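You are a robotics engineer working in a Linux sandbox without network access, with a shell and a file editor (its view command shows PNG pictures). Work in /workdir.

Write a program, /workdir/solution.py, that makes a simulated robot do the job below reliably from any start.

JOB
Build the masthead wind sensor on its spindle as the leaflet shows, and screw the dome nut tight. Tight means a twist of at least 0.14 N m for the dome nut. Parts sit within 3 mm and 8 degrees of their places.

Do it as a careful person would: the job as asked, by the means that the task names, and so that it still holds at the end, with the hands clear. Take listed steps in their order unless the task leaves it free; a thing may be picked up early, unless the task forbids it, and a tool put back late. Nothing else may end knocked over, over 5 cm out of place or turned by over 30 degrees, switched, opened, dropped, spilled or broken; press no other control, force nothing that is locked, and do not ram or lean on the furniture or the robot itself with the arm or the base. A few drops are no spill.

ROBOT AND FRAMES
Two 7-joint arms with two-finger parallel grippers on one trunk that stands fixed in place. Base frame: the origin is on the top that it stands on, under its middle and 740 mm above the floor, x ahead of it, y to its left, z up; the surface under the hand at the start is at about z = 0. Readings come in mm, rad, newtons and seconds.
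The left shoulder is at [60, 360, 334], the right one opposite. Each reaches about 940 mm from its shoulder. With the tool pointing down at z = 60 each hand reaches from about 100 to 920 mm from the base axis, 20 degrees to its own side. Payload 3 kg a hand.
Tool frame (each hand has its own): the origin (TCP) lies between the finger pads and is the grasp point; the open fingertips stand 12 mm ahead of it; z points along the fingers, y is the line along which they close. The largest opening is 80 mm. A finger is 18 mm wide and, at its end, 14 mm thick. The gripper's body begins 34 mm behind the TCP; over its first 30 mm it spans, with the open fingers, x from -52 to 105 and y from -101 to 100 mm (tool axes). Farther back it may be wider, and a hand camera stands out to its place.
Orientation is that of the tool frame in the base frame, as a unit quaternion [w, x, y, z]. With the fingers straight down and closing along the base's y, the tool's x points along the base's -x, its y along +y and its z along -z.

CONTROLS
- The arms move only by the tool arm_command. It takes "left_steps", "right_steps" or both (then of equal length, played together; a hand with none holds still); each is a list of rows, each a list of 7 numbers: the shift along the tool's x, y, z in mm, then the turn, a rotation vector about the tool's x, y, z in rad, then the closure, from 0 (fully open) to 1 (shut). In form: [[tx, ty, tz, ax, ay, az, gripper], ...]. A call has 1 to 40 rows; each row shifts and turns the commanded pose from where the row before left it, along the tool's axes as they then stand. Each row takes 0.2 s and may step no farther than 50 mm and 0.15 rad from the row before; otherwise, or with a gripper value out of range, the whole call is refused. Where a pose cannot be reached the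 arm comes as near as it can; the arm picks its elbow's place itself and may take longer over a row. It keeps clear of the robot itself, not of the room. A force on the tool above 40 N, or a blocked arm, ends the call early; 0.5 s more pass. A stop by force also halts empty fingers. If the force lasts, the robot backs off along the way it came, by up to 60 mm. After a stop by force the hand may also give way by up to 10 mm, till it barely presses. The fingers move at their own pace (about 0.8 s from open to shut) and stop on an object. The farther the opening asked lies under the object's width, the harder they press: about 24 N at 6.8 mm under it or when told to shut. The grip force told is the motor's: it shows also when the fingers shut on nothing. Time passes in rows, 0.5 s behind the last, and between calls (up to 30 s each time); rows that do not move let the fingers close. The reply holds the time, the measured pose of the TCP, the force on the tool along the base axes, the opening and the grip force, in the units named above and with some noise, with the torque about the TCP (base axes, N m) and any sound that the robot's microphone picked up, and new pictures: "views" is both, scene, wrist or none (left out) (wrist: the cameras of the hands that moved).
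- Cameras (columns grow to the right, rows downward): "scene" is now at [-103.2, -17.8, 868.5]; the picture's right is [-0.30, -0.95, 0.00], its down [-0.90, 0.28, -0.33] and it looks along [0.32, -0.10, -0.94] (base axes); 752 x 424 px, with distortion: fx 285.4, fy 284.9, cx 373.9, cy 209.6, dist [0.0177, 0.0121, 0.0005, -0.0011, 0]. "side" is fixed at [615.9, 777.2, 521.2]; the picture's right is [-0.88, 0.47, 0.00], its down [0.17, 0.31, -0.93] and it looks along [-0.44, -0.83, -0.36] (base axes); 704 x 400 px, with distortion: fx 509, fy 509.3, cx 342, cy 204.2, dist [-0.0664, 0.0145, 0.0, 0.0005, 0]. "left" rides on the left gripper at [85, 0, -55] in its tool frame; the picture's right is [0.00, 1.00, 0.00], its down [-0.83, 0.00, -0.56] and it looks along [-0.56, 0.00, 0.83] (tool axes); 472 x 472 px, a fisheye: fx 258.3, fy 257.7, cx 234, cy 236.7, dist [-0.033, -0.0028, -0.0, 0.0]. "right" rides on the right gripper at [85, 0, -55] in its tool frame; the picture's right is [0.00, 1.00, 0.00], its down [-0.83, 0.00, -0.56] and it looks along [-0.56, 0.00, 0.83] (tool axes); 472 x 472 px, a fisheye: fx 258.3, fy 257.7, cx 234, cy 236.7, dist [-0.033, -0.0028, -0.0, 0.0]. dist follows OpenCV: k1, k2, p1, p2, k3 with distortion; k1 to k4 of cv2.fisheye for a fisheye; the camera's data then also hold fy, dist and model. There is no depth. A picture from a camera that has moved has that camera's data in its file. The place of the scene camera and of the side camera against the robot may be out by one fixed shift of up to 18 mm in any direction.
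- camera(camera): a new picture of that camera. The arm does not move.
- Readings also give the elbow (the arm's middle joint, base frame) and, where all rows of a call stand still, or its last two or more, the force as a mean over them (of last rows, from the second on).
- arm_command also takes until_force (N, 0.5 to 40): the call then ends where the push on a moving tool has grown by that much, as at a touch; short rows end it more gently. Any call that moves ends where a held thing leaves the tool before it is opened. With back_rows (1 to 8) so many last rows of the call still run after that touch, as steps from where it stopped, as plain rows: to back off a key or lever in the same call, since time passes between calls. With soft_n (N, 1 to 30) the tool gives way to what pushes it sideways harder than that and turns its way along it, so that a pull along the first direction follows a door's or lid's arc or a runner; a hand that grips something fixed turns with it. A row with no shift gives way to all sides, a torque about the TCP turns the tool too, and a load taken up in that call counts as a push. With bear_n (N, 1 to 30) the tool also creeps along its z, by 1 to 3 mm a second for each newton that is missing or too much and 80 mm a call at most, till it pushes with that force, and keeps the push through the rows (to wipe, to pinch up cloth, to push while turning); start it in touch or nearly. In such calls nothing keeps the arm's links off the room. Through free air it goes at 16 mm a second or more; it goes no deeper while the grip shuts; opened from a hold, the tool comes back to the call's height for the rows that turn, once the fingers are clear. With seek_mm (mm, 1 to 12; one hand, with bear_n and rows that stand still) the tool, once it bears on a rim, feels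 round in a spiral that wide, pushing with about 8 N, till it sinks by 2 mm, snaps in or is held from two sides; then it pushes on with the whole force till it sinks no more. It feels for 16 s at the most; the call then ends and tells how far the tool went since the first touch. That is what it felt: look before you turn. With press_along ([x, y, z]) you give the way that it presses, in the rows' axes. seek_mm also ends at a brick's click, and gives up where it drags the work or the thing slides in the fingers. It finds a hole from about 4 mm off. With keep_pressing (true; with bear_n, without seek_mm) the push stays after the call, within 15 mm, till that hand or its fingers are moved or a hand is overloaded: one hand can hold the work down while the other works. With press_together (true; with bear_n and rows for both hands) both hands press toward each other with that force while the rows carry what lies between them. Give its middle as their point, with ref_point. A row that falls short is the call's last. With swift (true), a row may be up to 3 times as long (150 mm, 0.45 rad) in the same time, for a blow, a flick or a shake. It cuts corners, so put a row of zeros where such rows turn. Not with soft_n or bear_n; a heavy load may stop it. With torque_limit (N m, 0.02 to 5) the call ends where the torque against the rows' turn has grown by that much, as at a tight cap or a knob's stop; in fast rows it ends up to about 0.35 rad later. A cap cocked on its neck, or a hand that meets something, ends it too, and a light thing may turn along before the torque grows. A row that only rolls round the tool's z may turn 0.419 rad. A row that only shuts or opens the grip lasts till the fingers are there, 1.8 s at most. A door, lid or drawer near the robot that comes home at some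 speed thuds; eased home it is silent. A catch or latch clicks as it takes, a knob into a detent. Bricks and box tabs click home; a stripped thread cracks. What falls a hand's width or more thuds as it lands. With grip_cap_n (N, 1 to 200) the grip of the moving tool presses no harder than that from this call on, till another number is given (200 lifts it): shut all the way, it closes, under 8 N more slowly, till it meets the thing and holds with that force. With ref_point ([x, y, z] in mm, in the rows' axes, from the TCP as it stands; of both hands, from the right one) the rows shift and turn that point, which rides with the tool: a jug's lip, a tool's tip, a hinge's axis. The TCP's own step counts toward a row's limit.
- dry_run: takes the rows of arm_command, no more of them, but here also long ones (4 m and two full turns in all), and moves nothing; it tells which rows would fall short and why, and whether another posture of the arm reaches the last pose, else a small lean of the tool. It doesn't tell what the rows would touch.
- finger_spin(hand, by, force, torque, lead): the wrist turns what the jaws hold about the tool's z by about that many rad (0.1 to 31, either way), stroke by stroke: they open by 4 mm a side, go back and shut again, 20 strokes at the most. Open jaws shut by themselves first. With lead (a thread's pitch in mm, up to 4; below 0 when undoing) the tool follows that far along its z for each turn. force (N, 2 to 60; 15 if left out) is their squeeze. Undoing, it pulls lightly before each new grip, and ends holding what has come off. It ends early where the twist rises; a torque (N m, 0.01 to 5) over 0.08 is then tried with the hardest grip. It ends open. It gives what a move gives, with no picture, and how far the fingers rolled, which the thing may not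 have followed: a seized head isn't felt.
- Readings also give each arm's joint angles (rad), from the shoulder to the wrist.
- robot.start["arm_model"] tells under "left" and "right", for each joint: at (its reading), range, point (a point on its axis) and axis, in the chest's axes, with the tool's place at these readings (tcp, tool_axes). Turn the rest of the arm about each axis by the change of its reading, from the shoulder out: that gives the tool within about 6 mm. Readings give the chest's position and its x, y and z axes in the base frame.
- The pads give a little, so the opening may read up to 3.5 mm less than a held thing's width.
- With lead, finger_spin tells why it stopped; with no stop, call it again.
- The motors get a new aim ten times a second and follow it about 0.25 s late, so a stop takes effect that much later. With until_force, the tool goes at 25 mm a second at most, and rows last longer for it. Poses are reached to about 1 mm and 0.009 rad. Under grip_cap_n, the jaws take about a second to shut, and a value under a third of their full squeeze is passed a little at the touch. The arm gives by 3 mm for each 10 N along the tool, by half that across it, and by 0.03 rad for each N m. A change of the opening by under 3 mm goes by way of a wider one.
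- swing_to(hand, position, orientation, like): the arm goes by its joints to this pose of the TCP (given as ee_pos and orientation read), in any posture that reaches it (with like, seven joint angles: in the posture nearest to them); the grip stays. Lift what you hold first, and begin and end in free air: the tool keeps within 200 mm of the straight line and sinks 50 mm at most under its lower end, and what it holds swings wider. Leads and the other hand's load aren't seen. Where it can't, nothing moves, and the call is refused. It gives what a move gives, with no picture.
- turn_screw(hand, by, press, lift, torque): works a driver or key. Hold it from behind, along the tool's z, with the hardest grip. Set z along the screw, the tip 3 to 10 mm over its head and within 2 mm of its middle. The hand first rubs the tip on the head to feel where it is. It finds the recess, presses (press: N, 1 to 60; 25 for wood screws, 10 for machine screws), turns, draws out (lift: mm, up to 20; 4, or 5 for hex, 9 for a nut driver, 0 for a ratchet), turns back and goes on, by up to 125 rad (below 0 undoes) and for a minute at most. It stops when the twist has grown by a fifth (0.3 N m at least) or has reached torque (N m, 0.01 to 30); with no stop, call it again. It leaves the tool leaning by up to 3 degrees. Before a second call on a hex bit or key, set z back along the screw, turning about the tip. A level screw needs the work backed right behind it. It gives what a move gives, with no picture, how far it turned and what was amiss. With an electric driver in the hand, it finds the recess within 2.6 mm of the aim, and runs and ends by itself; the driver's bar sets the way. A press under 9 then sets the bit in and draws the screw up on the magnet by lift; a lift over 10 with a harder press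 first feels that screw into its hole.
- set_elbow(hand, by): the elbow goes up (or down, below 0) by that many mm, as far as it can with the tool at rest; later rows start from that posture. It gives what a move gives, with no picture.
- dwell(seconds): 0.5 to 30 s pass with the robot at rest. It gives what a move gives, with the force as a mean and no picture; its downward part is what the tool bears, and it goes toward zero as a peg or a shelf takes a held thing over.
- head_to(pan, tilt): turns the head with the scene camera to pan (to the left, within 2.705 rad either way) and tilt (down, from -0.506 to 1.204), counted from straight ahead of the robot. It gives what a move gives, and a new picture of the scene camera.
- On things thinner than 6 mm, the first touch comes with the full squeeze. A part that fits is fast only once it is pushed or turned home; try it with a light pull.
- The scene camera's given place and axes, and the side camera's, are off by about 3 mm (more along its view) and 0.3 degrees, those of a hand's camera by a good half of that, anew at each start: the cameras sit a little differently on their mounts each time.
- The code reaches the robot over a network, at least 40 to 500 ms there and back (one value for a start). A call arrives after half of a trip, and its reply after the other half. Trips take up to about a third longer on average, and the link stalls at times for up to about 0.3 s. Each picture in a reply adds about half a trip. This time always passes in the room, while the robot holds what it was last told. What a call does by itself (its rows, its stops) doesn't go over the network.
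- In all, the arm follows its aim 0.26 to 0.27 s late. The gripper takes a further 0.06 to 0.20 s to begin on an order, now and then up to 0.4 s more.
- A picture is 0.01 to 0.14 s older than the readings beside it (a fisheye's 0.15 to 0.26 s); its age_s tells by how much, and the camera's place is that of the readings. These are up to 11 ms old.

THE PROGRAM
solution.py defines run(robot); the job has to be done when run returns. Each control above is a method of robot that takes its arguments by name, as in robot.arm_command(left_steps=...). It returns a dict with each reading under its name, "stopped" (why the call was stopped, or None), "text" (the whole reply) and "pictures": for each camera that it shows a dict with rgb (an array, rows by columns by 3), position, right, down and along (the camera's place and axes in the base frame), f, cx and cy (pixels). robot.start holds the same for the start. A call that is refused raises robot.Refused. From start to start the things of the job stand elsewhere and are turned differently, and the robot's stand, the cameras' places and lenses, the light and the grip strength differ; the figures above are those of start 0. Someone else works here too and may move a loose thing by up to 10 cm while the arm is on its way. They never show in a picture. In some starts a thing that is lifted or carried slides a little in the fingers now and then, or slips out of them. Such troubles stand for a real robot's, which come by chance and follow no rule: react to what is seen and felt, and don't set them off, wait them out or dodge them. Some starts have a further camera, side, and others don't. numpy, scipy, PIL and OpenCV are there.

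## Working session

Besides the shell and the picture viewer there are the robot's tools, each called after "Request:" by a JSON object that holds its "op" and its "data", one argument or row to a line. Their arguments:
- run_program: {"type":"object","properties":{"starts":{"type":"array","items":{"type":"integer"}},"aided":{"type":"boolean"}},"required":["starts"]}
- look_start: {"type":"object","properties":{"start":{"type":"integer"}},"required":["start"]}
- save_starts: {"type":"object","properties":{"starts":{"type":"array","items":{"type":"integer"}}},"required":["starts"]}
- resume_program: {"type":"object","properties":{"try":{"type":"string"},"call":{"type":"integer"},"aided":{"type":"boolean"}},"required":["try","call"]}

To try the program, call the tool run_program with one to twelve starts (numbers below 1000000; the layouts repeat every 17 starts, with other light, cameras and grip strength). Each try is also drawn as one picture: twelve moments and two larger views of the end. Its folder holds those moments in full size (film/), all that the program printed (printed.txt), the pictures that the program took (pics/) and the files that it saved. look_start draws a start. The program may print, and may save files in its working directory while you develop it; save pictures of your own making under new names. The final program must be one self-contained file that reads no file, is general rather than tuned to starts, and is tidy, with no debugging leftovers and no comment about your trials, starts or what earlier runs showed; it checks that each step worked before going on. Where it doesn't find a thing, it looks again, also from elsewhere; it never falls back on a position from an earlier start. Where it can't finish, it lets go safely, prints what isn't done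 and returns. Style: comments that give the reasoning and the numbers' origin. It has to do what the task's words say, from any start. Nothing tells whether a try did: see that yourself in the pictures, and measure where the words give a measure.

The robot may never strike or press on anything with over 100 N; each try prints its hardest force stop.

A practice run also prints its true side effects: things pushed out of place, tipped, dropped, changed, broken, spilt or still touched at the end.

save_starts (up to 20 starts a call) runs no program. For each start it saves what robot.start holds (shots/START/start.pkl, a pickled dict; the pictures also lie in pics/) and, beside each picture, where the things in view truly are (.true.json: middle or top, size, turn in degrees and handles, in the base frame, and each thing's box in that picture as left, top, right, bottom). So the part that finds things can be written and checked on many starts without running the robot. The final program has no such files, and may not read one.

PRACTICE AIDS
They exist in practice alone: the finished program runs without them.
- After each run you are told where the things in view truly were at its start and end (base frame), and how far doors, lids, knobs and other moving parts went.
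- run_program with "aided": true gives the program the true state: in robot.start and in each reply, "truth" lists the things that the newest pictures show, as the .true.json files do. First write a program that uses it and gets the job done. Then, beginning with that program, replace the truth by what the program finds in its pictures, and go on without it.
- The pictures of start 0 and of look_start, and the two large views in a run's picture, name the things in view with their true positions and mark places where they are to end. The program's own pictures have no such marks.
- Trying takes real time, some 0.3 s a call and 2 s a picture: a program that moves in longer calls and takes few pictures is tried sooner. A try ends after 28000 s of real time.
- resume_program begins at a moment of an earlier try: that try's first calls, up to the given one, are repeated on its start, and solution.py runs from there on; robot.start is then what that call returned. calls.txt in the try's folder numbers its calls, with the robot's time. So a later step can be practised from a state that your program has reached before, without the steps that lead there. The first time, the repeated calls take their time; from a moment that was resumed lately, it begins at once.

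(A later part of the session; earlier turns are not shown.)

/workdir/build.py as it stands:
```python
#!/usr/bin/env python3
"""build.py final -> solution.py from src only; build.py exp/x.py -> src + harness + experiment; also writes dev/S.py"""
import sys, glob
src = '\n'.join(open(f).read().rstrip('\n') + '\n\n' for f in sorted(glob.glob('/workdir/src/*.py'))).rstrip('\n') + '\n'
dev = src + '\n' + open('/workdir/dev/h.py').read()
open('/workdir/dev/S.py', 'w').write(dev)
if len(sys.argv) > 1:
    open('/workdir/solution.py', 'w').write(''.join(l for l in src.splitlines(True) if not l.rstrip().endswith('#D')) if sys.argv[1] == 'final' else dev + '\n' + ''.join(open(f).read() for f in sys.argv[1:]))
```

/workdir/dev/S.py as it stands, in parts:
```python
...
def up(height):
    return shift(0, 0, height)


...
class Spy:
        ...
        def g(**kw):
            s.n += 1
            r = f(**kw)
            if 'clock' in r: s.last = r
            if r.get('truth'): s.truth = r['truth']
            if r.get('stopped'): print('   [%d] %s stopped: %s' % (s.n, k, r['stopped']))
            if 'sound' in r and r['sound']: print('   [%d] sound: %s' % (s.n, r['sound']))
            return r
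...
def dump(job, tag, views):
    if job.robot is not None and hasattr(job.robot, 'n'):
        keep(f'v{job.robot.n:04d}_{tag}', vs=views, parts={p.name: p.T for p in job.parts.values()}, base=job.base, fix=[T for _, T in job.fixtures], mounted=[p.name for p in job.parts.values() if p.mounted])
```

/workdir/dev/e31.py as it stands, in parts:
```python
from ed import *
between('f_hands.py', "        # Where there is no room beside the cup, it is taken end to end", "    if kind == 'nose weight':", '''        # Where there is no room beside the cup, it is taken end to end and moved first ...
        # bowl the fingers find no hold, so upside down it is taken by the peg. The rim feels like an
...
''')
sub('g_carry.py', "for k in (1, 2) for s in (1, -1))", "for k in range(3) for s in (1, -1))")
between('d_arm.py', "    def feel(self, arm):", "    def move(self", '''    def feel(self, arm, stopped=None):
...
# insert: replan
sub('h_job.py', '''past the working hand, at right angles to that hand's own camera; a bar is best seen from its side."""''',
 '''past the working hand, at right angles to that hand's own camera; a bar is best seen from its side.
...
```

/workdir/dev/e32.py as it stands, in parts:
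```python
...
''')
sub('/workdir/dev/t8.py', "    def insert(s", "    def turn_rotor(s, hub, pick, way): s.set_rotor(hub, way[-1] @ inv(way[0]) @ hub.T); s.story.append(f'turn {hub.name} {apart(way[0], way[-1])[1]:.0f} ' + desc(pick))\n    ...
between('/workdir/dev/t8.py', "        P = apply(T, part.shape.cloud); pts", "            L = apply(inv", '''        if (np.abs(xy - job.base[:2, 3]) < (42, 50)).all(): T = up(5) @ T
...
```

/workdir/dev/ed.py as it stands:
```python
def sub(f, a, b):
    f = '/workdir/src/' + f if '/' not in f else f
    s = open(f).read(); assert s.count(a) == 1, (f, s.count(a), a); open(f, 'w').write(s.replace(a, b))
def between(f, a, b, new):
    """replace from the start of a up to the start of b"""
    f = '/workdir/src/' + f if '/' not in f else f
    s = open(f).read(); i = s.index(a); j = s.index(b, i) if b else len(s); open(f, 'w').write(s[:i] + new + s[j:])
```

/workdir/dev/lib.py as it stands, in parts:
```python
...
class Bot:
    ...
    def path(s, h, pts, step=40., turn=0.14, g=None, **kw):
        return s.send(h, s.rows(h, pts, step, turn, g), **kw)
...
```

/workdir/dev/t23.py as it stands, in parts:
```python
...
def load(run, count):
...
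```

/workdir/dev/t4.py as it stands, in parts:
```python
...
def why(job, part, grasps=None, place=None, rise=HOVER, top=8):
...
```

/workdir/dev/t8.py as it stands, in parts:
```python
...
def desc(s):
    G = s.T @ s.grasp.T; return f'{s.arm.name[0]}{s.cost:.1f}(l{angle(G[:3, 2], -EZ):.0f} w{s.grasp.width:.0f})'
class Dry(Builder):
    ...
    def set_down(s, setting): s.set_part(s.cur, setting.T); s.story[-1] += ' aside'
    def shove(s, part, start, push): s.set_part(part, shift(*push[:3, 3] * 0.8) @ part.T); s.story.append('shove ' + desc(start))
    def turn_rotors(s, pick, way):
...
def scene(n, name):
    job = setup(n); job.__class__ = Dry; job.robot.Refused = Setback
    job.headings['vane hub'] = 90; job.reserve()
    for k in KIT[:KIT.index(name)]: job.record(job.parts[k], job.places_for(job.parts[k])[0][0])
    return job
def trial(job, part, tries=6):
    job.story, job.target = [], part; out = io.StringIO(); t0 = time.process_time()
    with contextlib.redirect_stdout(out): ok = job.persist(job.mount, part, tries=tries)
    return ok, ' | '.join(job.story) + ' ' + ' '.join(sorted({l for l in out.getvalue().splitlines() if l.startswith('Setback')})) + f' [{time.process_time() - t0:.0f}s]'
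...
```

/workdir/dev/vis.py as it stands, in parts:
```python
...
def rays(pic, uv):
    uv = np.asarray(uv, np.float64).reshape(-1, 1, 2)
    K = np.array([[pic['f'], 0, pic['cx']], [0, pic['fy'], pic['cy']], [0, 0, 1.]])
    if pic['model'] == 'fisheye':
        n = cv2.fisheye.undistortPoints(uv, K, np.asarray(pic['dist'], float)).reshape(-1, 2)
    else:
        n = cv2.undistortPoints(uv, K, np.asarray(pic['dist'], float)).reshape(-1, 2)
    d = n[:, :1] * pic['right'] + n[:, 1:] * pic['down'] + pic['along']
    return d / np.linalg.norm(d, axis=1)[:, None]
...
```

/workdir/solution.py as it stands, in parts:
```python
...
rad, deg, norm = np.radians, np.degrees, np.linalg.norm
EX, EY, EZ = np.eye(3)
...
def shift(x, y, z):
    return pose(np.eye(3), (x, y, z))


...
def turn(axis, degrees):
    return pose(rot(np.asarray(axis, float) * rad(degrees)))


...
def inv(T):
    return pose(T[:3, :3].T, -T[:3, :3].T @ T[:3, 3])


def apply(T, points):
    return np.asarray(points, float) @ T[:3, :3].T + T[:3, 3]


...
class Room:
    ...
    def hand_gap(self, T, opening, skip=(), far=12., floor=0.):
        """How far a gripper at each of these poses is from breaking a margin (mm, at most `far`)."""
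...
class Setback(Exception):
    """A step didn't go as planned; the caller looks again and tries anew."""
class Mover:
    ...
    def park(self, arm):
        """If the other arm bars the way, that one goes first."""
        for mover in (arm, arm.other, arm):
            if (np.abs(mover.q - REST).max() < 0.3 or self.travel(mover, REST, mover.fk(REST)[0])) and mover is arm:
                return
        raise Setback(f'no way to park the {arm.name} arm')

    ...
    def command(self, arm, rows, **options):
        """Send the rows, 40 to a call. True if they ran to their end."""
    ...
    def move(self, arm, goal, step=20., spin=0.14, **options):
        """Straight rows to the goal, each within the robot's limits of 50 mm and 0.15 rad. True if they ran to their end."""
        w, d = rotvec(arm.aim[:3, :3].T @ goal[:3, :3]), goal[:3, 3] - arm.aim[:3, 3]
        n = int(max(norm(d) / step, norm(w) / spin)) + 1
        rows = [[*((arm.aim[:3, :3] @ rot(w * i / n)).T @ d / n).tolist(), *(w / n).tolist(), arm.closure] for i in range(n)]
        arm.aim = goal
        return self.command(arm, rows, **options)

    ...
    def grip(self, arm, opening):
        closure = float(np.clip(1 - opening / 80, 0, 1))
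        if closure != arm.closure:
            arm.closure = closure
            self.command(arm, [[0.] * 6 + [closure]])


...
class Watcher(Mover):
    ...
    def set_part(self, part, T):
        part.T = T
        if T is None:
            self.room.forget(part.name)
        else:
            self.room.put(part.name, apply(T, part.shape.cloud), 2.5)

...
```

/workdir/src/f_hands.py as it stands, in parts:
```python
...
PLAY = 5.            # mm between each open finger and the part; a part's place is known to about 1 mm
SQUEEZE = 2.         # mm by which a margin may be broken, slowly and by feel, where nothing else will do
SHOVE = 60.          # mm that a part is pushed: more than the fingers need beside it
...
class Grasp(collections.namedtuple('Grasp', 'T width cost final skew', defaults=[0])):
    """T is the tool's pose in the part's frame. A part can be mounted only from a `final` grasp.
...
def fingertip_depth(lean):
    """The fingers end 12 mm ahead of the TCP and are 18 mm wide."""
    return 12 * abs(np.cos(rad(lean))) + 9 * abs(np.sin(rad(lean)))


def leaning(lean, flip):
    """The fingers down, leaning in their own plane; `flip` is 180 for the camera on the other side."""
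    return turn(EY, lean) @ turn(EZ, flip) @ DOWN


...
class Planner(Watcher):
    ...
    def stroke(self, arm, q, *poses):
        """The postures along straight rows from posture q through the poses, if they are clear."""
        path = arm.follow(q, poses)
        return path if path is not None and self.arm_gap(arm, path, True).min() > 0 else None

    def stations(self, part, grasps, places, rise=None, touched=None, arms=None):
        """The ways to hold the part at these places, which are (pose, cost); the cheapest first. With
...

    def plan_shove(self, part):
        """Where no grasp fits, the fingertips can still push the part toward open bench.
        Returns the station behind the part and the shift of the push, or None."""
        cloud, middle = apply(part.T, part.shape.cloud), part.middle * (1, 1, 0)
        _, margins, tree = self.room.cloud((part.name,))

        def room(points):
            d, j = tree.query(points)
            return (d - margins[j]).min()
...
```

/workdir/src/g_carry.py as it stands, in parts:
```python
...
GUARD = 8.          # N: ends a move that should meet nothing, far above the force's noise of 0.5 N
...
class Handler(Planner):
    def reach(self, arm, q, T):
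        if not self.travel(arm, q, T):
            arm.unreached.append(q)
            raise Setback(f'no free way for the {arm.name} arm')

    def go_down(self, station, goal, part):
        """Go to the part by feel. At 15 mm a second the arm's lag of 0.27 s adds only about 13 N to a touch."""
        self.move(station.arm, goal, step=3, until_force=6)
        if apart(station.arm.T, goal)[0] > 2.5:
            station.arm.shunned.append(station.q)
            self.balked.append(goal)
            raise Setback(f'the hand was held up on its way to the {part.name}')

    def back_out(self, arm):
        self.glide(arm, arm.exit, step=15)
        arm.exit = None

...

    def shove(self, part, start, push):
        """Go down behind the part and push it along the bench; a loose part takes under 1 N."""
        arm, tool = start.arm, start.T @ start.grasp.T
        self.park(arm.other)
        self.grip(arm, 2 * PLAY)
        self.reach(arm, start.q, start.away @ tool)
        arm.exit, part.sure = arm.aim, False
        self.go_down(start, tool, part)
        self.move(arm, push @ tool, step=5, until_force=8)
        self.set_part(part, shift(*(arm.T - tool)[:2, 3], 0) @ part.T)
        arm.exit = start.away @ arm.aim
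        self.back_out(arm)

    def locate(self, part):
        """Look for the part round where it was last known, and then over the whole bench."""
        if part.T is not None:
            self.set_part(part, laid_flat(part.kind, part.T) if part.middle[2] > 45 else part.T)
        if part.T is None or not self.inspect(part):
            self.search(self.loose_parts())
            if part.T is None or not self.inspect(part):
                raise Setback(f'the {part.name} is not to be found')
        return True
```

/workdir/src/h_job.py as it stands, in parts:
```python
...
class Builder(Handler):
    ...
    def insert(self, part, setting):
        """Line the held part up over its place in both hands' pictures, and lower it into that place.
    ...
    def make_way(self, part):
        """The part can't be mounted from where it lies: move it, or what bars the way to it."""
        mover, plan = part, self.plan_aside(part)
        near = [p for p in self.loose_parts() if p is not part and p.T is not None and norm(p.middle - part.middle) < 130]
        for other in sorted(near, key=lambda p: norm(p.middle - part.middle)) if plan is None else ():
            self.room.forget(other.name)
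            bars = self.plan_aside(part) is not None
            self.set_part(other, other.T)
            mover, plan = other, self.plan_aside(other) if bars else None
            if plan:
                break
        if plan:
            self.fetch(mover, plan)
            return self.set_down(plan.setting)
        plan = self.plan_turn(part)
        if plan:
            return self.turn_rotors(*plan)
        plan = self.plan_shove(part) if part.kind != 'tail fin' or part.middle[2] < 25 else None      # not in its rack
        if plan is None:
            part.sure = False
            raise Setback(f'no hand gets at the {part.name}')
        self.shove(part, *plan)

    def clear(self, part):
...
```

```bash
cd /workdir; cat > /tmp/p.py <<'EOF'
import sys; sys.path.insert(0, '/workdir/dev')
from ed import *
between('f_hands.py', "    def plan_shove(self, part):", None, '''    def plan_shove(self, part, on_top):
        """Where no grasp fits, the fingertips can still push the part toward open bench; where they
        don't get behind it either, they can drag it by its top. Returns their station and their shift, or None."""
        cloud, middle = apply(part.T, part.shape.cloud), part.middle * (1, 1, 0)
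        _, margins, tree = self.room.cloud((part.name,))

        def room(points):
            d, j = tree.query(points)
            return (d - margins[j]).min()
        starts = []
        for a in range(0, 360, 15):
            frame = shift(*middle) @ turn(EZ, a)
            if all(room(cloud + d * frame[:3, 0]) > min(room(cloud), 1) - 1 for d in (8, 20, 40, SHOVE)):
                local, end = apply(inv(frame), cloud), middle + SHOVE * frame[:3, 0]
                cost = max(0, 110 - room(end[None] + 20 * EZ)) / 12 + max(0, norm((end - (360, 0, 0)) * (2, 1, 0)) - 360) / 12
                if on_top:      # up to 14 mm off the middle, which is still within a drum's or a cup's rim
                    spots = [(x, y, local[:, 2].max(), (x + abs(y)) / 8) for x, y in ((0, 0), (14, 0), (10, 10), (10, -10))]
                else:           # on the bench or on the base plate; off the middle, where the mast leaves no room
                    behind = local[np.abs(local[:, 1]) < 24, 0].min() - 17
                    spots = [(behind, y, h, h / 5 + abs(y) / 8) for h in (0, 5) for y in (0, 12, -12)]
                starts += [(frame @ shift(*spot), cost + extra) for *spot, extra in spots]
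        # Pushing with the back of a finger, the hand has to start 8 mm farther off. For a drag the fingers are shut.
        back, width = (0, -2 * PLAY) if on_top else (8, 0.)
        holds = [Grasp(shift(-back * (abs(a) > 45), 0, 1.5 + fingertip_depth(lean)) @ turn(EZ, a) @ leaning(lean, flip),
                       width, abs(a) / 60 + abs(lean) / 60, False)
                 for a in (0, 30, -30, 60, -60, 90) for lean in (0, 27, -27, 36, -36, 45, -45) for flip in (0, 180)]
        found, opening = [], holds[0].opening
        for T, cost in sorted(starts, key=lambda start: start[1]):
            push, free = T[:3, 0] * (SHOVE + 8), holds
            for share in (1, 0, 0.3, 0.6):
                tools = shift(*push * share) @ T @ np.reshape([g.T for g in free], (-1, 4, 4))
                gaps = self.room.hand_gap(tools, opening, (part.name,) if share else ())
                free = [g for g, gap in zip(free, gaps) if gap > -SQUEEZE]
            for start in self.stations(part, free, [(T, cost)])[:4]:
                tool = T @ start.grasp.T
                out = np.array([shift(*push + start.away[:3, 3] * share) @ tool for share in (0, 0.5, 1)])
                if (self.room.hand_gap(out, opening, (part.name,)).min() > -SQUEEZE
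                        and self.stroke(start.arm, start.q, tool, *out) is not None):
                    found.append((start, shift(*push)))
            if len(found) > 12:
                break
        return min(found, key=lambda plan: plan[0].cost, default=None)
''')
between('g_carry.py', "    def shove(self, part, start, push):", "    def locate(", '''    def shove(self, part, on_top, start, push):
        """Go down behind the part or onto it, and take it along the bench; a loose part needs under 1 N."""
        arm, tool = start.arm, start.T @ start.grasp.T
        self.park(arm.other)
        self.grip(arm, start.grasp.opening)
        self.reach(arm, start.q, start.away @ tool)
        arm.exit, part.sure = arm.aim, False
        self.go_down(start, tool, part)
        if on_top:      # the pads hold better than the bench, so a light push is enough
            pressing = dict(bear_n=3, press_along=(-tool[2, :3]).tolist())
            self.command(arm, [[0.] * 6 + [arm.closure]] * 5, **pressing)
            arm.aim = arm.T
            self.move(arm, push @ arm.aim, step=3, **pressing)
        else:
            self.move(arm, push @ tool, step=5, until_force=GUARD)
        print('shoved', on_top, arm.T[:3, 3], arm.force)  #D
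        self.set_part(part, shift(*(arm.T - tool)[:2, 3], 0) @ part.T)
        arm.aim, arm.exit = arm.T, start.away @ arm.T
        self.back_out(arm)

''')
sub('h_job.py', """        plan = self.plan_shove(part) if part.kind != 'tail fin' or part.middle[2] < 25 else None      # not in its rack
        if plan is None:
            part.sure = False
            raise Setback(f'no hand gets at the {part.name}')
        self.shove(part, *plan)
""", """        for on_top in (False, True) if part.kind != 'tail fin' or part.middle[2] < 25 else ():      # not in its rack
            plan = self.plan_shove(part, on_top)
            if plan:
                return self.shove(part, on_top, *plan)
        part.sure = False
        raise Setback(f'no hand gets at the {part.name}')
""")
sub('/workdir/dev/t8.py', "def shove(s, part, start, push): s.set_part(part, shift(*push[:3, 3] * 0.8) @ part.T); s.story.append('shove ' + desc(start))", "def shove(s, part, on_top, start, push): s.set_part(part, shift(*push[:3, 3] * 0.8) @ part.T); s.story.append(('drag ' if on_top else 'shove ') + desc(start) + str(push[:2, 3].round()))")
EOF
python3 /tmp/p.py; python3 build.py; cp dev/keep/final_v4.py solution.py; cd dev; cat > t27.py <<'EOF'
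from t8 import *
for f in sys.argv[1:]:
    n, name, T = pickle.load(open(f, 'rb')); job = scene(n, name); part = job.parts[name]; job.set_part(part, T)
    print(f, n, name, T[:2, 3].round(), *trial(job, part, 4), flush=True)
EOF
python3 -c "
from t8 import *
pickle.dump((0, 'spacer collar', shift(95, 263, 0)), open('moved_0_102.pkl', 'wb'))"; ls fail_*.pkl 2>/dev/null | wc -l
(timeout 560 python3 t27.py moved_0*.pkl moved_2*.pkl > /tmp/a.txt 2>&1 & timeout 560 python3 t27.py moved_1*.pkl > /tmp/b.txt 2>&1; wait); cat /tmp/a.txt /tmp/b.txt | cut -c1-250
```

```text
11
moved_0_102.pkl 0 spacer collar [ 95. 263.] False  Setback: no hand gets at the spacer collar [44s]
moved_2_16.pkl 16 vane hub [148. 279.] True drag r13.0(l27 w-10)[ 48. -48.] | l2.3(l42 w43)-l1.0(l42 w43)  [14s]
moved_1_110.pkl 14 cup hub [171. 306.] False  Setback: no hand gets at the cup hub [41s]
moved_1_152.pkl 14 cup hub [ 68. 250.] False  Setback: no hand gets at the cup hub [4s]
moved_1_186.pkl 15 spacer collar [152. 424.] False  Setback: no hand gets at the spacer collar [54s]
moved_1_78.pkl 16 vane hub [ 63. 250.] False  Setback: no hand gets at the vane hub [4s]
```

```bash
cd /workdir/dev; cat > t28.py <<'EOF'
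from t8 import *
np.set_printoptions(precision=2, suppress=True, linewidth=200)
for f in sys.argv[1:]:
    n, name, T = pickle.load(open(f, 'rb')); job = scene(n, name); part = job.parts[name]; job.set_part(part, T)
    print('==', f, n, name, T[:2, 3].round())
    why(job, part, top=2)
    top = apply(T, part.shape.cloud)[:, 2].max()
    holds = [Grasp(turn(EZ, b) @ shift(14, 0, top + 1.5 + fingertip_depth(lean)) @ turn(EZ, a) @ leaning(lean, flip), -10., 0, False) for b in range(0, 360, 30) for a in range(0, 180, 15) for lean in (0, 15, -15, 27, -27, 36, -36, 45, -45, 58, -58) for flip in (0, 180)]
    why(job, part, holds, top=5)
EOF
python3 t28.py moved_0_102.pkl moved_1_110.pkl moved_1_152.pkl moved_1_186.pkl | sed 's/np.float64//g' | cut -c1-200; grep -l "blocked" ../runs/*/log.txt ../runs/*/printed.txt ../exp/*.py 2>/dev/null; grep -l -i "foot" ../exp/*.py
```

```text
== moved_0_102.pkl 0 spacer collar [ 95. 263.]
spacer collar 360 Counter({'left foot': 327, 'stand': 33})
  gap -17.6 left foot z=[-0.55  0.65 -0.53] x=[-0.34  0.41  0.85] final=True w=38 skew=0
  gap -19.4 left foot z=[-0.35  0.42 -0.84] x=[ 0.54 -0.64 -0.54] final=False w=38 skew=0
spacer collar 3168 Counter({'left foot': 3027, 'stand': 121, 'rack 1': 17, 'free': 3})
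  gap 1.2 left foot z=[-0.22  0.82 -0.53] x=[-0.14  0.51  0.85] final=False w=-10 skew=0
      left: q=[ 2.64 -1.25 -1.92  2.79 -0.99  1.8   0.89] slack 0.22 armgap 40 stroke True follow True pair=(15, 0)
      right: q=[ 1.74  0.55 -0.27  2.15  2.55  0.66  0.43] slack 0.31 armgap 39 stroke True follow True pair=(12, 1)
  gap -1.6 left foot z=[-0.    0.85 -0.53] x=[0.   0.53 0.85] final=False w=-10 skew=0
      left: q=[-0.15  0.74  1.22  2.85 -0.8   1.46  0.56] slack 0.19 armgap 31 stroke True follow True pair=(15, 0)
      right: q=[ 0.14  1.45  1.17  2.17 -2.86  0.67 -1.62] slack 0.00 armgap -45 stroke False follow False room_low=-45.0 pair=(24, 1)
  gap -1.8 left foot z=[-0.15  0.57 -0.81] x=[ 0.21 -0.78 -0.59] final=False w=-10 skew=0
      left: q=[ 2.27 -1.34 -1.78  3.04 -1.29  1.75 -2.31] slack 0.00 armgap -43 stroke False follow False own=-43.0 pair=(15, 0)
      right: q=[ 0.45  0.97  0.89  2.03 -1.94  0.22  0.97] slack 0.75 armgap 18 stroke False follow True pair=(14, 1)
  gap -2.2 left foot z=[-0.22  0.82 -0.53] x=[-0.14  0.51  0.85] final=False w=-10 skew=0
  gap -2.6 left foot z=[-0.29  0.51 -0.81] x=[ 0.4  -0.7  -0.59] final=False w=-10 skew=0
== moved_1_110.pkl 14 cup hub [171. 306.]
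cup hub 468 Counter({'left foot': 375, 'tail fin': 51, 'stand': 42})
  gap -3.4 left foot z=[-0.54 -0.02 -0.84] x=[ 0.84  0.03 -0.54] final=False w=43 skew=0
  gap -5.1 left foot z=[-0.5  -0.02 -0.87] x=[ 0.87  0.03 -0.5 ] final=False w=43 skew=0
cup hub 3168 Counter({'left foot': 2744, 'tail fin': 323, 'stand': 79, 'free': 22})
  gap 5.8 left foot z=[-0.44 -0.09 -0.89] x=[ 0.87  0.19 -0.45] final=False w=-10 skew=0
      left: q=[ 0.28  0.32 -0.21  2.74 -2.79 -0.58 -0.07] slack 0.00 armgap 72 stroke False follow False pair=(1, 0)
      right: q=[ 0.56  1.18  1.02  1.46 -0.55  1.17 -1.78] slack 0.55 armgap -8 stroke False follow True other=-8.0 pair=(12, 1)
  gap 5.6 tail fin z=[-0.21  0.4  -0.89] x=[ 0.4  -0.79 -0.45] final=False w=-10 skew=0
      left: no ik
      right: q=[ 0.55  0.89  0.78  1.93 -0.73  0.28 -0.33] slack 0.84 armgap 29 stroke False follow True pair=(14, 1)
  gap 5.1 left foot z=[-0.21  0.4  -0.89] x=[ 0.4  -0.79 -0.45] final=False w=-10 skew=0
      left: no ik
      right: q=[ 0.55  0.88  0.78  1.96 -0.74  0.27 -0.31] slack 0.84 armgap 29 stroke False follow True pair=(14, 1)
  gap 3.1 left foot z=[-0.44 -0.09 -0.89] x=[ 0.87  0.19 -0.45] final=False w=-10 skew=0
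      left: q=[ 0.26  0.32 -0.22  2.74 -2.81 -0.58 -0.08] slack 0.00 armgap 75 stroke False follow False pair=(1, 0)
      right: q=[ 0.58  1.19  1.01  1.42 -0.54  1.18 -1.79] slack 0.54 armgap -12 stroke False follow True other=-12.0 pair=(12, 1)
  gap 2.4 tail fin z=[-0.44 -0.09 -0.89] x=[ 0.87  0.19 -0.45] final=False w=-10 skew=0
      left: q=[ 0.36  0.32 -0.27  2.75 -2.74 -0.58 -0.1 ] slack 0.00 armgap 70 stroke False follow False pair=(20, 0)
      right: q=[ 0.54  1.17  1.03  1.49 -0.56  1.15 -1.77] slack 0.56 armgap -6 stroke False follow True other=-6.0 pair=(12, 1)
== moved_1_152.pkl 14 cup hub [ 68. 250.]
cup hub 468 Counter({'left foot': 431, 'stand': 37})
  gap -13.8 left foot z=[-0.32  0.79 -0.53] x=[-0.2   0.49  0.85] final=True w=43 skew=0
  gap -14.1 left foot z=[-0.2   0.5  -0.84] x=[ 0.31 -0.78 -0.54] final=False w=43 skew=0
cup hub 3168 Counter({'left foot': 3104, 'stand': 64})
  gap -7.9 left foot z=[-0.21  0.4  -0.89] x=[ 0.4  -0.79 -0.45] final=False w=-10 skew=0
  gap -8.2 left foot z=[-0.57  0.63 -0.53] x=[-0.35  0.39  0.85] final=False w=-10 skew=0
  gap -8.2 left foot z=[-0.09  0.44 -0.89] x=[ 0.19 -0.87 -0.45] final=False w=-10 skew=0
  gap -8.4 left foot z=[-0.39  0.76 -0.53] x=[-0.24  0.47  0.85] final=False w=-10 skew=0
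  gap -8.4 left foot z=[-0.39  0.76 -0.53] x=[-0.24  0.47  0.85] final=False w=-10 skew=0
== moved_1_186.pkl 15 spacer collar [152. 424.]
spacer collar 360 Counter({'left foot': 318, 'stand': 42})
  gap -9.8 left foot z=[-0.47 -0.28 -0.84] x=[ 0.72  0.43 -0.54] final=False w=38 skew=0
  gap -9.9 stand z=[-0.53 -0.66 -0.53] x=[-0.33 -0.41  0.85] final=True w=38 skew=0
spacer collar 3168 Counter({'left foot': 2951, 'stand': 166, 'free': 47, 'rack 1': 3, 'racks': 1})
  gap 5.8 stand z=[-0.83 -0.16 -0.53] x=[-0.52 -0.1   0.85] final=False w=-10 skew=0
      left: q=[ 1.18 -0.9  -1.92  2.81 -0.88  1.58  0.64] slack 0.23 armgap 39 stroke True follow True pair=(1, 0)
      right: no ik
  gap 5.8 stand z=[-0.47 -0.7  -0.53] x=[-0.3  -0.44  0.85] final=False w=-10 skew=0
      left: q=[ 0.82  0.91 -1.23  2.81  0.9   1.6  -0.64] slack 0.23 armgap 56 stroke True follow True pair=(4, 0)
      right: no ik
  gap 5.8 stand z=[-0.47 -0.7  -0.53] x=[-0.3  -0.44  0.85] final=False w=-10 skew=0
      left: q=[ 0.8   0.92 -1.23  2.8   0.89  1.6  -0.65] slack 0.23 armgap 56 stroke True follow True pair=(4, 0)
      right: no ik
  gap 5.8 stand z=[-0.28 -0.8  -0.53] x=[-0.17 -0.5   0.85] final=False w=-10 skew=0
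      left: q=[-2.46 -0.96  1.9   2.82  0.98  1.69 -0.61] slack 0.22 armgap 57 stroke True follow True pair=(4, 0)
      right: no ik
  gap 5.8 stand z=[-0.85  0.06 -0.53] x=[-0.53  0.04  0.85] final=False w=-10 skew=0
      left: q=[ 1.29 -0.88 -1.9   2.83 -0.96  1.63  0.56] slack 0.20 armgap 27 stroke True follow True pair=(1, 0)
      right: no ik
../runs/049_start89/printed.txt
```

```bash
cd /workdir; cat > /tmp/p.py <<'EOF'
import sys; sys.path.insert(0, '/workdir/dev')
from ed import *
sub('f_hands.py', "for lean in (0, 27, -27, 36, -36, 45, -45) for flip in (0, 180)]", "for lean in (0, 27, -27, 45, -45, 58, -58) for flip in (0, 180)]")
EOF
python3 /tmp/p.py; python3 build.py; cp dev/keep/final_v4.py solution.py; cd dev
(timeout 570 python3 t27.py moved_0*.pkl moved_2*.pkl $(ls fail_*.pkl | head -6) > /tmp/a.txt 2>&1 & timeout 570 python3 t27.py moved_1*.pkl $(ls fail_*.pkl | tail -5) > /tmp/b.txt 2>&1; wait); cat /tmp/a.txt /tmp/b.txt | cut -c1-250
```

```text
moved_0_102.pkl 0 spacer collar [ 95. 263.] False  Setback: no hand gets at the spacer collar [42s]
moved_2_16.pkl 16 vane hub [148. 279.] True drag l12.6(l58 w-10)[ 34. -59.] | l2.2(l42 w43)-l1.0(l42 w43)  [13s]
fail_1_0_dome1.pkl 14 dome nut [176. 260.] False turn 15 r0.6(l0 w7) Setback: no hand gets at the dome nut [78s]
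fail_2_3_dome1.pkl 11 dome nut [172. 381.] True drag l13.9(l58 w-10)[68.  0.] | l1.9(l42 w36)>r0.3(l0 w36)  [10s]
Traceback (most recent call last):
  File "/workdir/dev/t27.py", line 3, in <module>
    n, name, T = pickle.load(open(f, 'rb')); job = scene(n, name); part = job.parts[name]; job.set_part(part, T)
                             ~~~~^^^^^^^^^
FileNotFoundError: [Errno 2] No such file or directory: 'fail_3_0_cup'
moved_1_110.pkl 14 cup hub [171. 306.] False  Setback: no hand gets at the cup hub [42s]
moved_1_152.pkl 14 cup hub [ 68. 250.] False  Setback: no hand gets at the cup hub [4s]
moved_1_186.pkl 15 spacer collar [152. 424.] True drag l22.8(l58 w-10)[ 66. -18.] | l2.4(l42 w38)-l0.9(l42 w38)  [10s]
moved_1_78.pkl 16 vane hub [ 63. 250.] False  Setback: no hand gets at the vane hub [4s]
Traceback (most recent call last):
  File "/workdir/dev/t27.py", line 3, in <module>
    n, name, T = pickle.load(open(f, 'rb')); job = scene(n, name); part = job.parts[name]; job.set_part(part, T)
                             ~~~~^^^^^^^^^
FileNotFoundError: [Errno 2] No such file or directory: 'fail_3_2_cup'
```

```bash
cd /workdir/dev; cat > t29.py <<'EOF'
from t8 import *
np.set_printoptions(precision=2, suppress=True, linewidth=200)
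for f in sys.argv[1:]:
    n, name, T = pickle.load(open(f, 'rb')); job = scene(n, name); part = job.parts[name]; job.set_part(part, T); self = job
    cloud, middle = apply(part.T, part.shape.cloud), part.middle * (1, 1, 0)
    _, margins, tree = self.room.cloud((part.name,))
    def room(points):
        d, j = tree.query(points); return (d - margins[j]).min()
    dirs = [a for a in range(0, 360, 15) if all(room(cloud + d * turn(EZ, a)[:3, 0]) > min(room(cloud), 1) - 1 for d in (8, 20, 40, SHOVE))]
    print(f, 'room', round(room(cloud), 1), 'dirs', dirs, list(job.room.things))
    holds = [Grasp(up(1.5 + fingertip_depth(lean)) @ turn(EZ, a) @ leaning(lean, flip), -10., 0, False) for a in range(-75, 91, 15) for lean in (0, 27, -27, 45, -45, 58, -58) for flip in (0, 180)]
    for a in dirs:
        for x, y in ((0, 0), (14, 0), (10, 10), (10, -10)):
            F = shift(*middle) @ turn(EZ, a) @ shift(x, y, cloud[:, 2].max()); tools = F @ np.array([g.T for g in holds])
            G = np.array([job.room.hand_gap(shift(*F[:3, 0] * d) @ tools, 0, (name,) if d else ()) for d in (0, 20, 35, 68)])
            for k in np.flatnonzero(G[0] > -2):
                st = job.stations(part, [holds[k]], [(F, 0)])
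                print('  ', a, x, y, 'hold', -75 + 15 * (k // 14), tools[k][:3, 2], G[:, k], [(desc(s), [job.stroke(s.arm, s.q, tools[k], shift(*F[:3, 0] * d) @ tools[k], s.away @ shift(*F[:3, 0] * d) @ tools[k]) is not None for d in (35, 68)]) for s in st])
EOF
python3 t29.py moved_0_102.pkl moved_1_110.pkl | cut -c1-260 | head -60
```

```text
moved_0_102.pkl room -15.5 dirs [0, 15, 240, 255, 270, 285, 300, 315, 330, 345] ['stand', 'head', 'left foot', 'right foot', 'base', 'spindle', 'racks', 'leaflet', 'vane hub', 'spacer collar', 'cup hub', 'tail fin', 'nose weight', 'cup arm 1', 'cup arm 2', 'cu
   0 10 -10 hold -75 [-0.22  0.82 -0.53] [ -0.62 -12.12 -13.86 -11.36] [('l2.1(l58 w-10)', [False, False]), ('r2.7(l58 w-10)', [False, False])]
   15 10 -10 hold 90 [-0.22  0.82 -0.53] [ -1.56 -14.43 -15.18  -8.73] [('l4.7(l58 w-10)', [False, False]), ('r5.3(l58 w-10)', [False, False])]
   240 10 10 hold 45 [-0.22  0.82 -0.53] [-1.21  1.05  2.74 -1.06] []
   255 10 10 hold 15 [-0.    0.85 -0.53] [-1.01  4.8   5.8   2.4 ] [('l3.8(l58 w-10)', [False, False]), ('l4.5(l58 w-10)', [False, False])]
   255 10 10 hold 30 [-0.22  0.82 -0.53] [-0.98  4.4  -6.13 -2.35] [('l2.1(l58 w-10)', [True, True]), ('r2.7(l58 w-10)', [True, True])]
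   270 10 10 hold 15 [-0.22  0.82 -0.53] [ -0.62   4.16  -7.89 -11.48] [('l2.1(l58 w-10)', [True, False]), ('r2.7(l58 w-10)', [True, False])]
   285 14 0 hold 0 [-0.22  0.82 -0.53] [ -1.26   1.75 -10.25 -12.46] []
   285 10 10 hold 0 [-0.22  0.82 -0.53] [ -1.56   4.1   -7.   -14.61] [('l4.7(l58 w-10)', [True, False]), ('r5.3(l58 w-10)', [True, False])]
   300 14 0 hold -30 [-0.    0.85 -0.53] [ -1.14   3.7   -3.8  -19.03] [('l4.0(l58 w-10)', [True, True]), ('l4.8(l58 w-10)', [True, True])]
   300 14 0 hold -15 [-0.22  0.82 -0.53] [ -0.99   2.89  -8.98 -13.65] [('l2.1(l58 w-10)', [False, False]), ('r2.7(l58 w-10)', [False, False])]
   315 14 0 hold -30 [-0.22  0.82 -0.53] [ -0.55  -2.9   -4.82 -20.53] [('l2.1(l58 w-10)', [False, False]), ('r2.7(l58 w-10)', [False, False])]
   330 14 0 hold -45 [-0.22  0.82 -0.53] [ -1.67  -9.35  -5.44 -20.99] [('l4.9(l58 w-10)', [False, False]), ('r5.5(l58 w-10)', [False, False])]
   330 10 -10 hold -45 [-0.22  0.82 -0.53] [ -1.21  -0.04  -2.34 -19.81] []
   345 10 -10 hold -75 [-0.    0.85 -0.53] [ -1.01  -5.69 -10.2  -15.97] [('l3.8(l58 w-10)', [True, False]), ('l4.5(l58 w-10)', [True, False])]
   345 10 -10 hold -60 [-0.22  0.82 -0.53] [ -0.98  -6.88  -6.21 -24.03] [('l2.1(l58 w-10)', [False, False]), ('r2.7(l58 w-10)', [False, False])]
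moved_1_110.pkl room 2.5 dirs [0, 240, 255, 270, 285, 300, 315, 330, 345] ['stand', 'head', 'left foot', 'right foot', 'base', 'spindle', 'racks', 'leaflet', 'vane hub', 'spacer collar', 'cup hub', 'tail fin', 'nose weight', 'cup arm 1', 'cup arm 2', 'cup arm 
   0 14 0 hold -60 [-0.23  0.39 -0.89] [ -0.24 -11.57  -9.69 -15.47] [('r4.8(l27 w-10)', [False, False])]
   0 14 0 hold -15 [-0.44  0.12 -0.89] [  0.78 -11.75  -5.83 -21.03] [('r3.1(l27 w-10)', [True, True]), ('r3.3(l27 w-10)', [True, True])]
   0 14 0 hold 15 [-0.44 -0.12 -0.89] [  2.65 -10.51 -21.46  -8.7 ] []
   0 10 10 hold -15 [-0.44  0.12 -0.89] [ -0.21  -7.97  -7.76 -21.42] [('r3.5(l27 w-10)', [True, True]), ('r3.5(l27 w-10)', [True, True])]
   0 10 10 hold 0 [-0.45  0.   -0.89] [ -1.82   4.56  -5.97 -19.57] [('r7.2(l27 w-10)', [True, True])]
   0 10 -10 hold -60 [-0.23  0.39 -0.89] [  2.79  -8.94  -7.71 -21.41] [('r2.5(l27 w-10)', [False, False]), ('r6.1(l27 w-10)', [True, False])]
   0 10 -10 hold 0 [-0.45  0.   -0.89] [  0.22  -8.97  -5.97 -20.23] [('r3.6(l27 w-10)', [True, True]), ('r3.7(l27 w-10)', [True, True])]
   0 10 -10 hold 15 [-0.44 -0.12 -0.89] [ -1.26  -5.29 -17.67 -13.09] []
   240 10 10 hold -60 [-0.45  0.   -0.89] [ -0.98  -6.42 -14.34 -16.24] [('r3.5(l27 w-10)', [True, True]), ('r3.6(l27 w-10)', [True, True])]
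   240 10 10 hold 60 [-0.23  0.39 -0.89] [ 1.3  -0.02 -5.06 11.72] [('r2.6(l27 w-10)', [False, False]), ('r3.0(l27 w-10)', [True, True])]
   255 10 10 hold -75 [-0.45 -0.   -0.89] [ -0.28  -7.01 -12.14 -14.04] [('r3.3(l27 w-10)', [True, True]), ('r3.4(l27 w-10)', [True, True])]
   255 10 10 hold 45 [-0.23  0.39 -0.89] [  3.    -4.14 -13.59  -5.43] [('r2.3(l27 w-10)', [False, False]), ('r3.1(l27 w-10)', [True, True])]
   270 14 0 hold 30 [-0.23  0.39 -0.89] [ -1.49  -5.18 -14.53 -12.99] [('r5.6(l27 w-10)', [True, True]), ('r5.7(l27 w-10)', [False, False])]
   270 14 0 hold 90 [-0.45  0.   -0.89] [ -1.44  -9.44 -10.37  -7.08] [('r6.2(l27 w-10)', [True, True]), ('r6.7(l27 w-10)', [True, True])]
   270 10 10 hold -75 [-0.44 -0.12 -0.89] [-1.26 -6.33 -7.35 -6.06] []
   270 10 10 hold 30 [-0.23  0.39 -0.89] [  2.79  -6.55 -18.12 -20.72] [('r2.5(l27 w-10)', [False, False]), ('r6.1(l27 w-10)', [True, True])]
   270 10 10 hold 90 [-0.45  0.   -0.89] [ 0.22 -1.46 -3.56 -3.08] [('r3.6(l27 w-10)', [True, True]), ('r3.7(l27 w-10)', [True, True])]
   285 14 0 hold 15 [-0.23  0.39 -0.89] [  1.2   -8.2  -21.11 -21.36] [('r2.6(l27 w-10)', [False, False]), ('r3.0(l27 w-10)', [True, True])]
   285 14 0 hold 75 [-0.45  0.   -0.89] [-0.98 -2.53 -2.17 -9.78] [('r3.5(l27 w-10)', [True, True]), ('r3.6(l27 w-10)', [True, True])]
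   285 10 10 hold 15 [-0.23  0.39 -0.89] [  2.14  -7.07 -19.98 -20.51] [('r3.1(l27 w-10)', [False, False])]
   285 10 10 hold 75 [-0.45  0.   -0.89] [-1.79 -6.4  -9.86 -9.04] [('r6.5(l27 w-10)', [True, True]), ('r6.7(l27 w-10)', [True, True])]
   285 10 10 hold 90 [-0.44 -0.12 -0.89] [  1.05 -10.84 -11.68 -11.68] []
   300 14 0 hold 0 [-0.23  0.39 -0.89] [  2.94  -9.24 -20.4  -20.22] [('r2.3(l27 w-10)', [False, False]), ('r3.1(l27 w-10)', [True, True])]
   300 14 0 hold 60 [-0.45  0.   -0.89] [ -0.31  -6.02 -11.47 -10.52] [('r3.2(l27 w-10)', [True, True]), ('r3.4(l27 w-10)', [True, True])]
   300 10 10 hold 0 [-0.23  0.39 -0.89] [  1.12  -5.67 -19.04 -20.57] [('r4.7(l27 w-10)', [False, False])]
   300 10 10 hold 75 [-0.44 -0.12 -0.89] [  2.07  -7.23  -6.54 -18.17] []
   315 14 0 hold -15 [-0.23  0.39 -0.89] [  2.72  -8.2  -21.11 -21.36] [('r2.4(l27 w-10)', [False, False]), ('r6.0(l27 w-10)', [True, True])]
   315 14 0 hold 45 [-0.45  0.   -0.89] [  0.31 -11.68  -6.86 -17.54] [('r3.6(l27 w-10)', [True, True]), ('r3.7(l27 w-10)', [True, True])]
   315 14 0 hold 60 [-0.44 -0.12 -0.89] [ -1.33  -8.5   -8.43 -19.51] []
   315 10 10 hold -15 [-0.23  0.39 -0.89] [ -0.21  -6.73 -15.37 -21.32] [('r5.0(l27 w-10)', [False, False])]
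   315 10 10 hold 30 [-0.44  0.12 -0.89] [  0.82 -11.8   -7.36 -21.29] [('r3.1(l27 w-10)', [True, True]), ('r3.3(l27 w-10)', [True, True])]
   315 10 10 hold 60 [-0.44 -0.12 -0.89] [  2.71  -3.93 -11.6  -21.38] []
   315 10 -10 hold -15 [-0.23  0.39 -0.89] [ -1.41  -7.07 -19.98 -20.51] [('r5.5(l27 w-10)', [True, True]), ('r5.6(l27 w-10)', [False, False])]
   315 10 -10 hold 45 [-0.45  0.   -0.89] [ -1.35  -3.47 -11.36  -9.69] [('r6.0(l27 w-10)', [True, True]), ('r6.5(l27 w-10)', [True, True])]
   330 14 0 hold -30 [-0.23  0.39 -0.89] [  2.09  -5.99 -16.75 -20.52] [('r3.0(l27 w-10)', [False, False])]
   330 14 0 hold 30 [-0.45  0.   -0.89] [ -1.68  -9.23  -3.68 -21.3 ] [('r6.4(l27 w-10)', [True, True]), ('r6.6(l27 w-10)', [True, True])]
   330 14 0 hold 45 [-0.44 -0.12 -0.89] [  1.01  -4.88 -14.71 -20.84] []
   330 10 10 hold -30 [-0.23  0.39 -0.89] [ -0.87  -9.89  -9.21 -21.28] [('r4.7(l27 w-10)', [False, False])]
   330 10 10 hold 15 [-0.44  0.12 -0.89] [  2.14 -11.69  -6.41 -21.47] [('r2.9(l27 w-10)', [True, True]), ('r2.9(l27 w-10)', [True, True])]
   330 10 10 hold 30 [-0.45  0.   -0.89] [ -1.78  -8.53  -5.05 -21.31] [('r7.0(l27 w-10)', [True, True])]
   330 10 10 hold 45 [-0.44 -0.12 -0.89] [  2.93  -6.45 -15.9  -21.1 ] []
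   330 10 -10 hold -30 [-0.23  0.39 -0.89] [  1.3   -6.55 -18.12 -21.14] [('r2.5(l27 w-10)', [False, False]), ('r3.0(l27 w-10)', [True, True])]
   330 10 -10 hold 30 [-0.45  0.   -0.89] [ -0.98  -9.57  -7.17 -21.39] [('r3.5(l27 w-10)', [True, True]), ('r3.6(l27 w-10)', [True, True])]
```

```bash
cd /workdir && md5sum solution.py dev/keep/final_v4.py && diff -r src dev/keep/src_v4 | head -200; wc -l solution.py; ls
```

```text
e047758bb3abc74c4b562ba16b5185aa  solution.py
e047758bb3abc74c4b562ba16b5185aa  dev/keep/final_v4.py
diff -r src/f_hands.py dev/keep/src_v4/f_hands.py
238,240c238,240
<     def plan_shove(self, part, on_top):
<         """Where no grasp fits, the fingertips can still push the part toward open bench; where they
<         don't get behind it either, they can drag it by its top. Returns their station and their shift, or None."""
---
>     def plan_shove(self, part):
>         """Where no grasp fits, the fingertips can still push the part toward open bench.
>         Returns the station behind the part and the shift of the push, or None."""
251c251,253
<                 local, end = apply(inv(frame), cloud), middle + SHOVE * frame[:3, 0]
---
>                 local = apply(inv(frame), cloud)
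>                 behind = local[np.abs(local[:, 1]) < 24, 0].min() - 17
>                 end = middle + SHOVE * frame[:3, 0]
253,264c255,261
<                 if on_top:      # up to 14 mm off the middle, which is still within a drum's or a cup's rim
<                     spots = [(x, y, local[:, 2].max(), (x + abs(y)) / 8) for x, y in ((0, 0), (14, 0), (10, 10), (10, -10))]
<                 else:           # on the bench or on the base plate; off the middle, where the mast leaves no room
<                     behind = local[np.abs(local[:, 1]) < 24, 0].min() - 17
<                     spots = [(behind, y, h, h / 5 + abs(y) / 8) for h in (0, 5) for y in (0, 12, -12)]
<                 starts += [(frame @ shift(*spot), cost + extra) for *spot, extra in spots]
<         # Pushing with the back of a finger, the hand has to start 8 mm farther off. For a drag the fingers are shut.
<         back, width = (0, -2 * PLAY) if on_top else (8, 0.)
<         holds = [Grasp(shift(-back * (abs(a) > 45), 0, 1.5 + fingertip_depth(lean)) @ turn(EZ, a) @ leaning(lean, flip),
<                        width, abs(a) / 60 + abs(lean) / 60, False)
<                  for a in (0, 30, -30, 60, -60, 90) for lean in (0, 27, -27, 45, -45, 58, -58) for flip in (0, 180)]
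<         found, opening = [], holds[0].opening
---
>                 # On the bench or on the base plate; off the middle, where the mast leaves no room.
>                 starts += [(frame @ shift(behind, y, h), cost + h / 5 + abs(y) / 8) for h in (0, 5) for y in (0, 12, -12)]
>         # Pushing with the back of a finger, the hand has to start 8 mm farther off.
>         holds = [Grasp(shift(-8 * (abs(a) > 45), 0, 1.5 + fingertip_depth(lean)) @ turn(EZ, a) @ leaning(lean, flip),
>                        0., abs(a) / 60 + abs(lean) / 60, False)
>                  for a in (0, 30, -30, 60, -60, 90) for lean in (0, 27, -27, 45, -45) for flip in (0, 180)]
>         found = []
269c266
<                 gaps = self.room.hand_gap(tools, opening, (part.name,) if share else ())
---
>                 gaps = self.room.hand_gap(tools, 2 * PLAY, (part.name,) if share else ())
274c271
<                 if (self.room.hand_gap(out, opening, (part.name,)).min() > -SQUEEZE
---
>                 if (self.room.hand_gap(out, 2 * PLAY, (part.name,)).min() > -SQUEEZE
diff -r src/g_carry.py dev/keep/src_v4/g_carry.py
144,145c144,145
<     def shove(self, part, on_top, start, push):
<         """Go down behind the part or onto it, and take it along the bench; a loose part needs under 1 N."""
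---
>     def shove(self, part, start, push):
>         """Go down behind the part and push it along the bench; a loose part takes under 1 N."""
148c148
<         self.grip(arm, start.grasp.opening)
---
>         self.grip(arm, 2 * PLAY)
152,159c152
<         if on_top:      # the pads hold better than the bench, so a light push is enough
<             pressing = dict(bear_n=3, press_along=(-tool[2, :3]).tolist())
<             self.command(arm, [[0.] * 6 + [arm.closure]] * 5, **pressing)
<             arm.aim = arm.T
<             self.move(arm, push @ arm.aim, step=3, **pressing)
<         else:
<             self.move(arm, push @ tool, step=5, until_force=GUARD)
<         print('shoved', on_top, arm.T[:3, 3], arm.force)  #D
---
>         self.move(arm, push @ tool, step=5, until_force=8)
161c154
<         arm.aim, arm.exit = arm.T, start.away @ arm.T
---
>         arm.exit = start.away @ arm.aim
diff -r src/h_job.py dev/keep/src_v4/h_job.py
344,349c344,348
<         for on_top in (False, True) if part.kind != 'tail fin' or part.middle[2] < 25 else ():      # not in its rack
<             plan = self.plan_shove(part, on_top)
<             if plan:
<                 return self.shove(part, on_top, *plan)
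<         part.sure = False
<         raise Setback(f'no hand gets at the {part.name}')
---
>         plan = self.plan_shove(part) if part.kind != 'tail fin' or part.middle[2] < 25 else None      # not in its rack
>         if plan is None:
>             part.sure = False
>             raise Setback(f'no hand gets at the {part.name}')
>         self.shove(part, *plan)
2173 solution.py
build.py
dev
exp
pics
runs
shots
solution.py
src
start0
v
```

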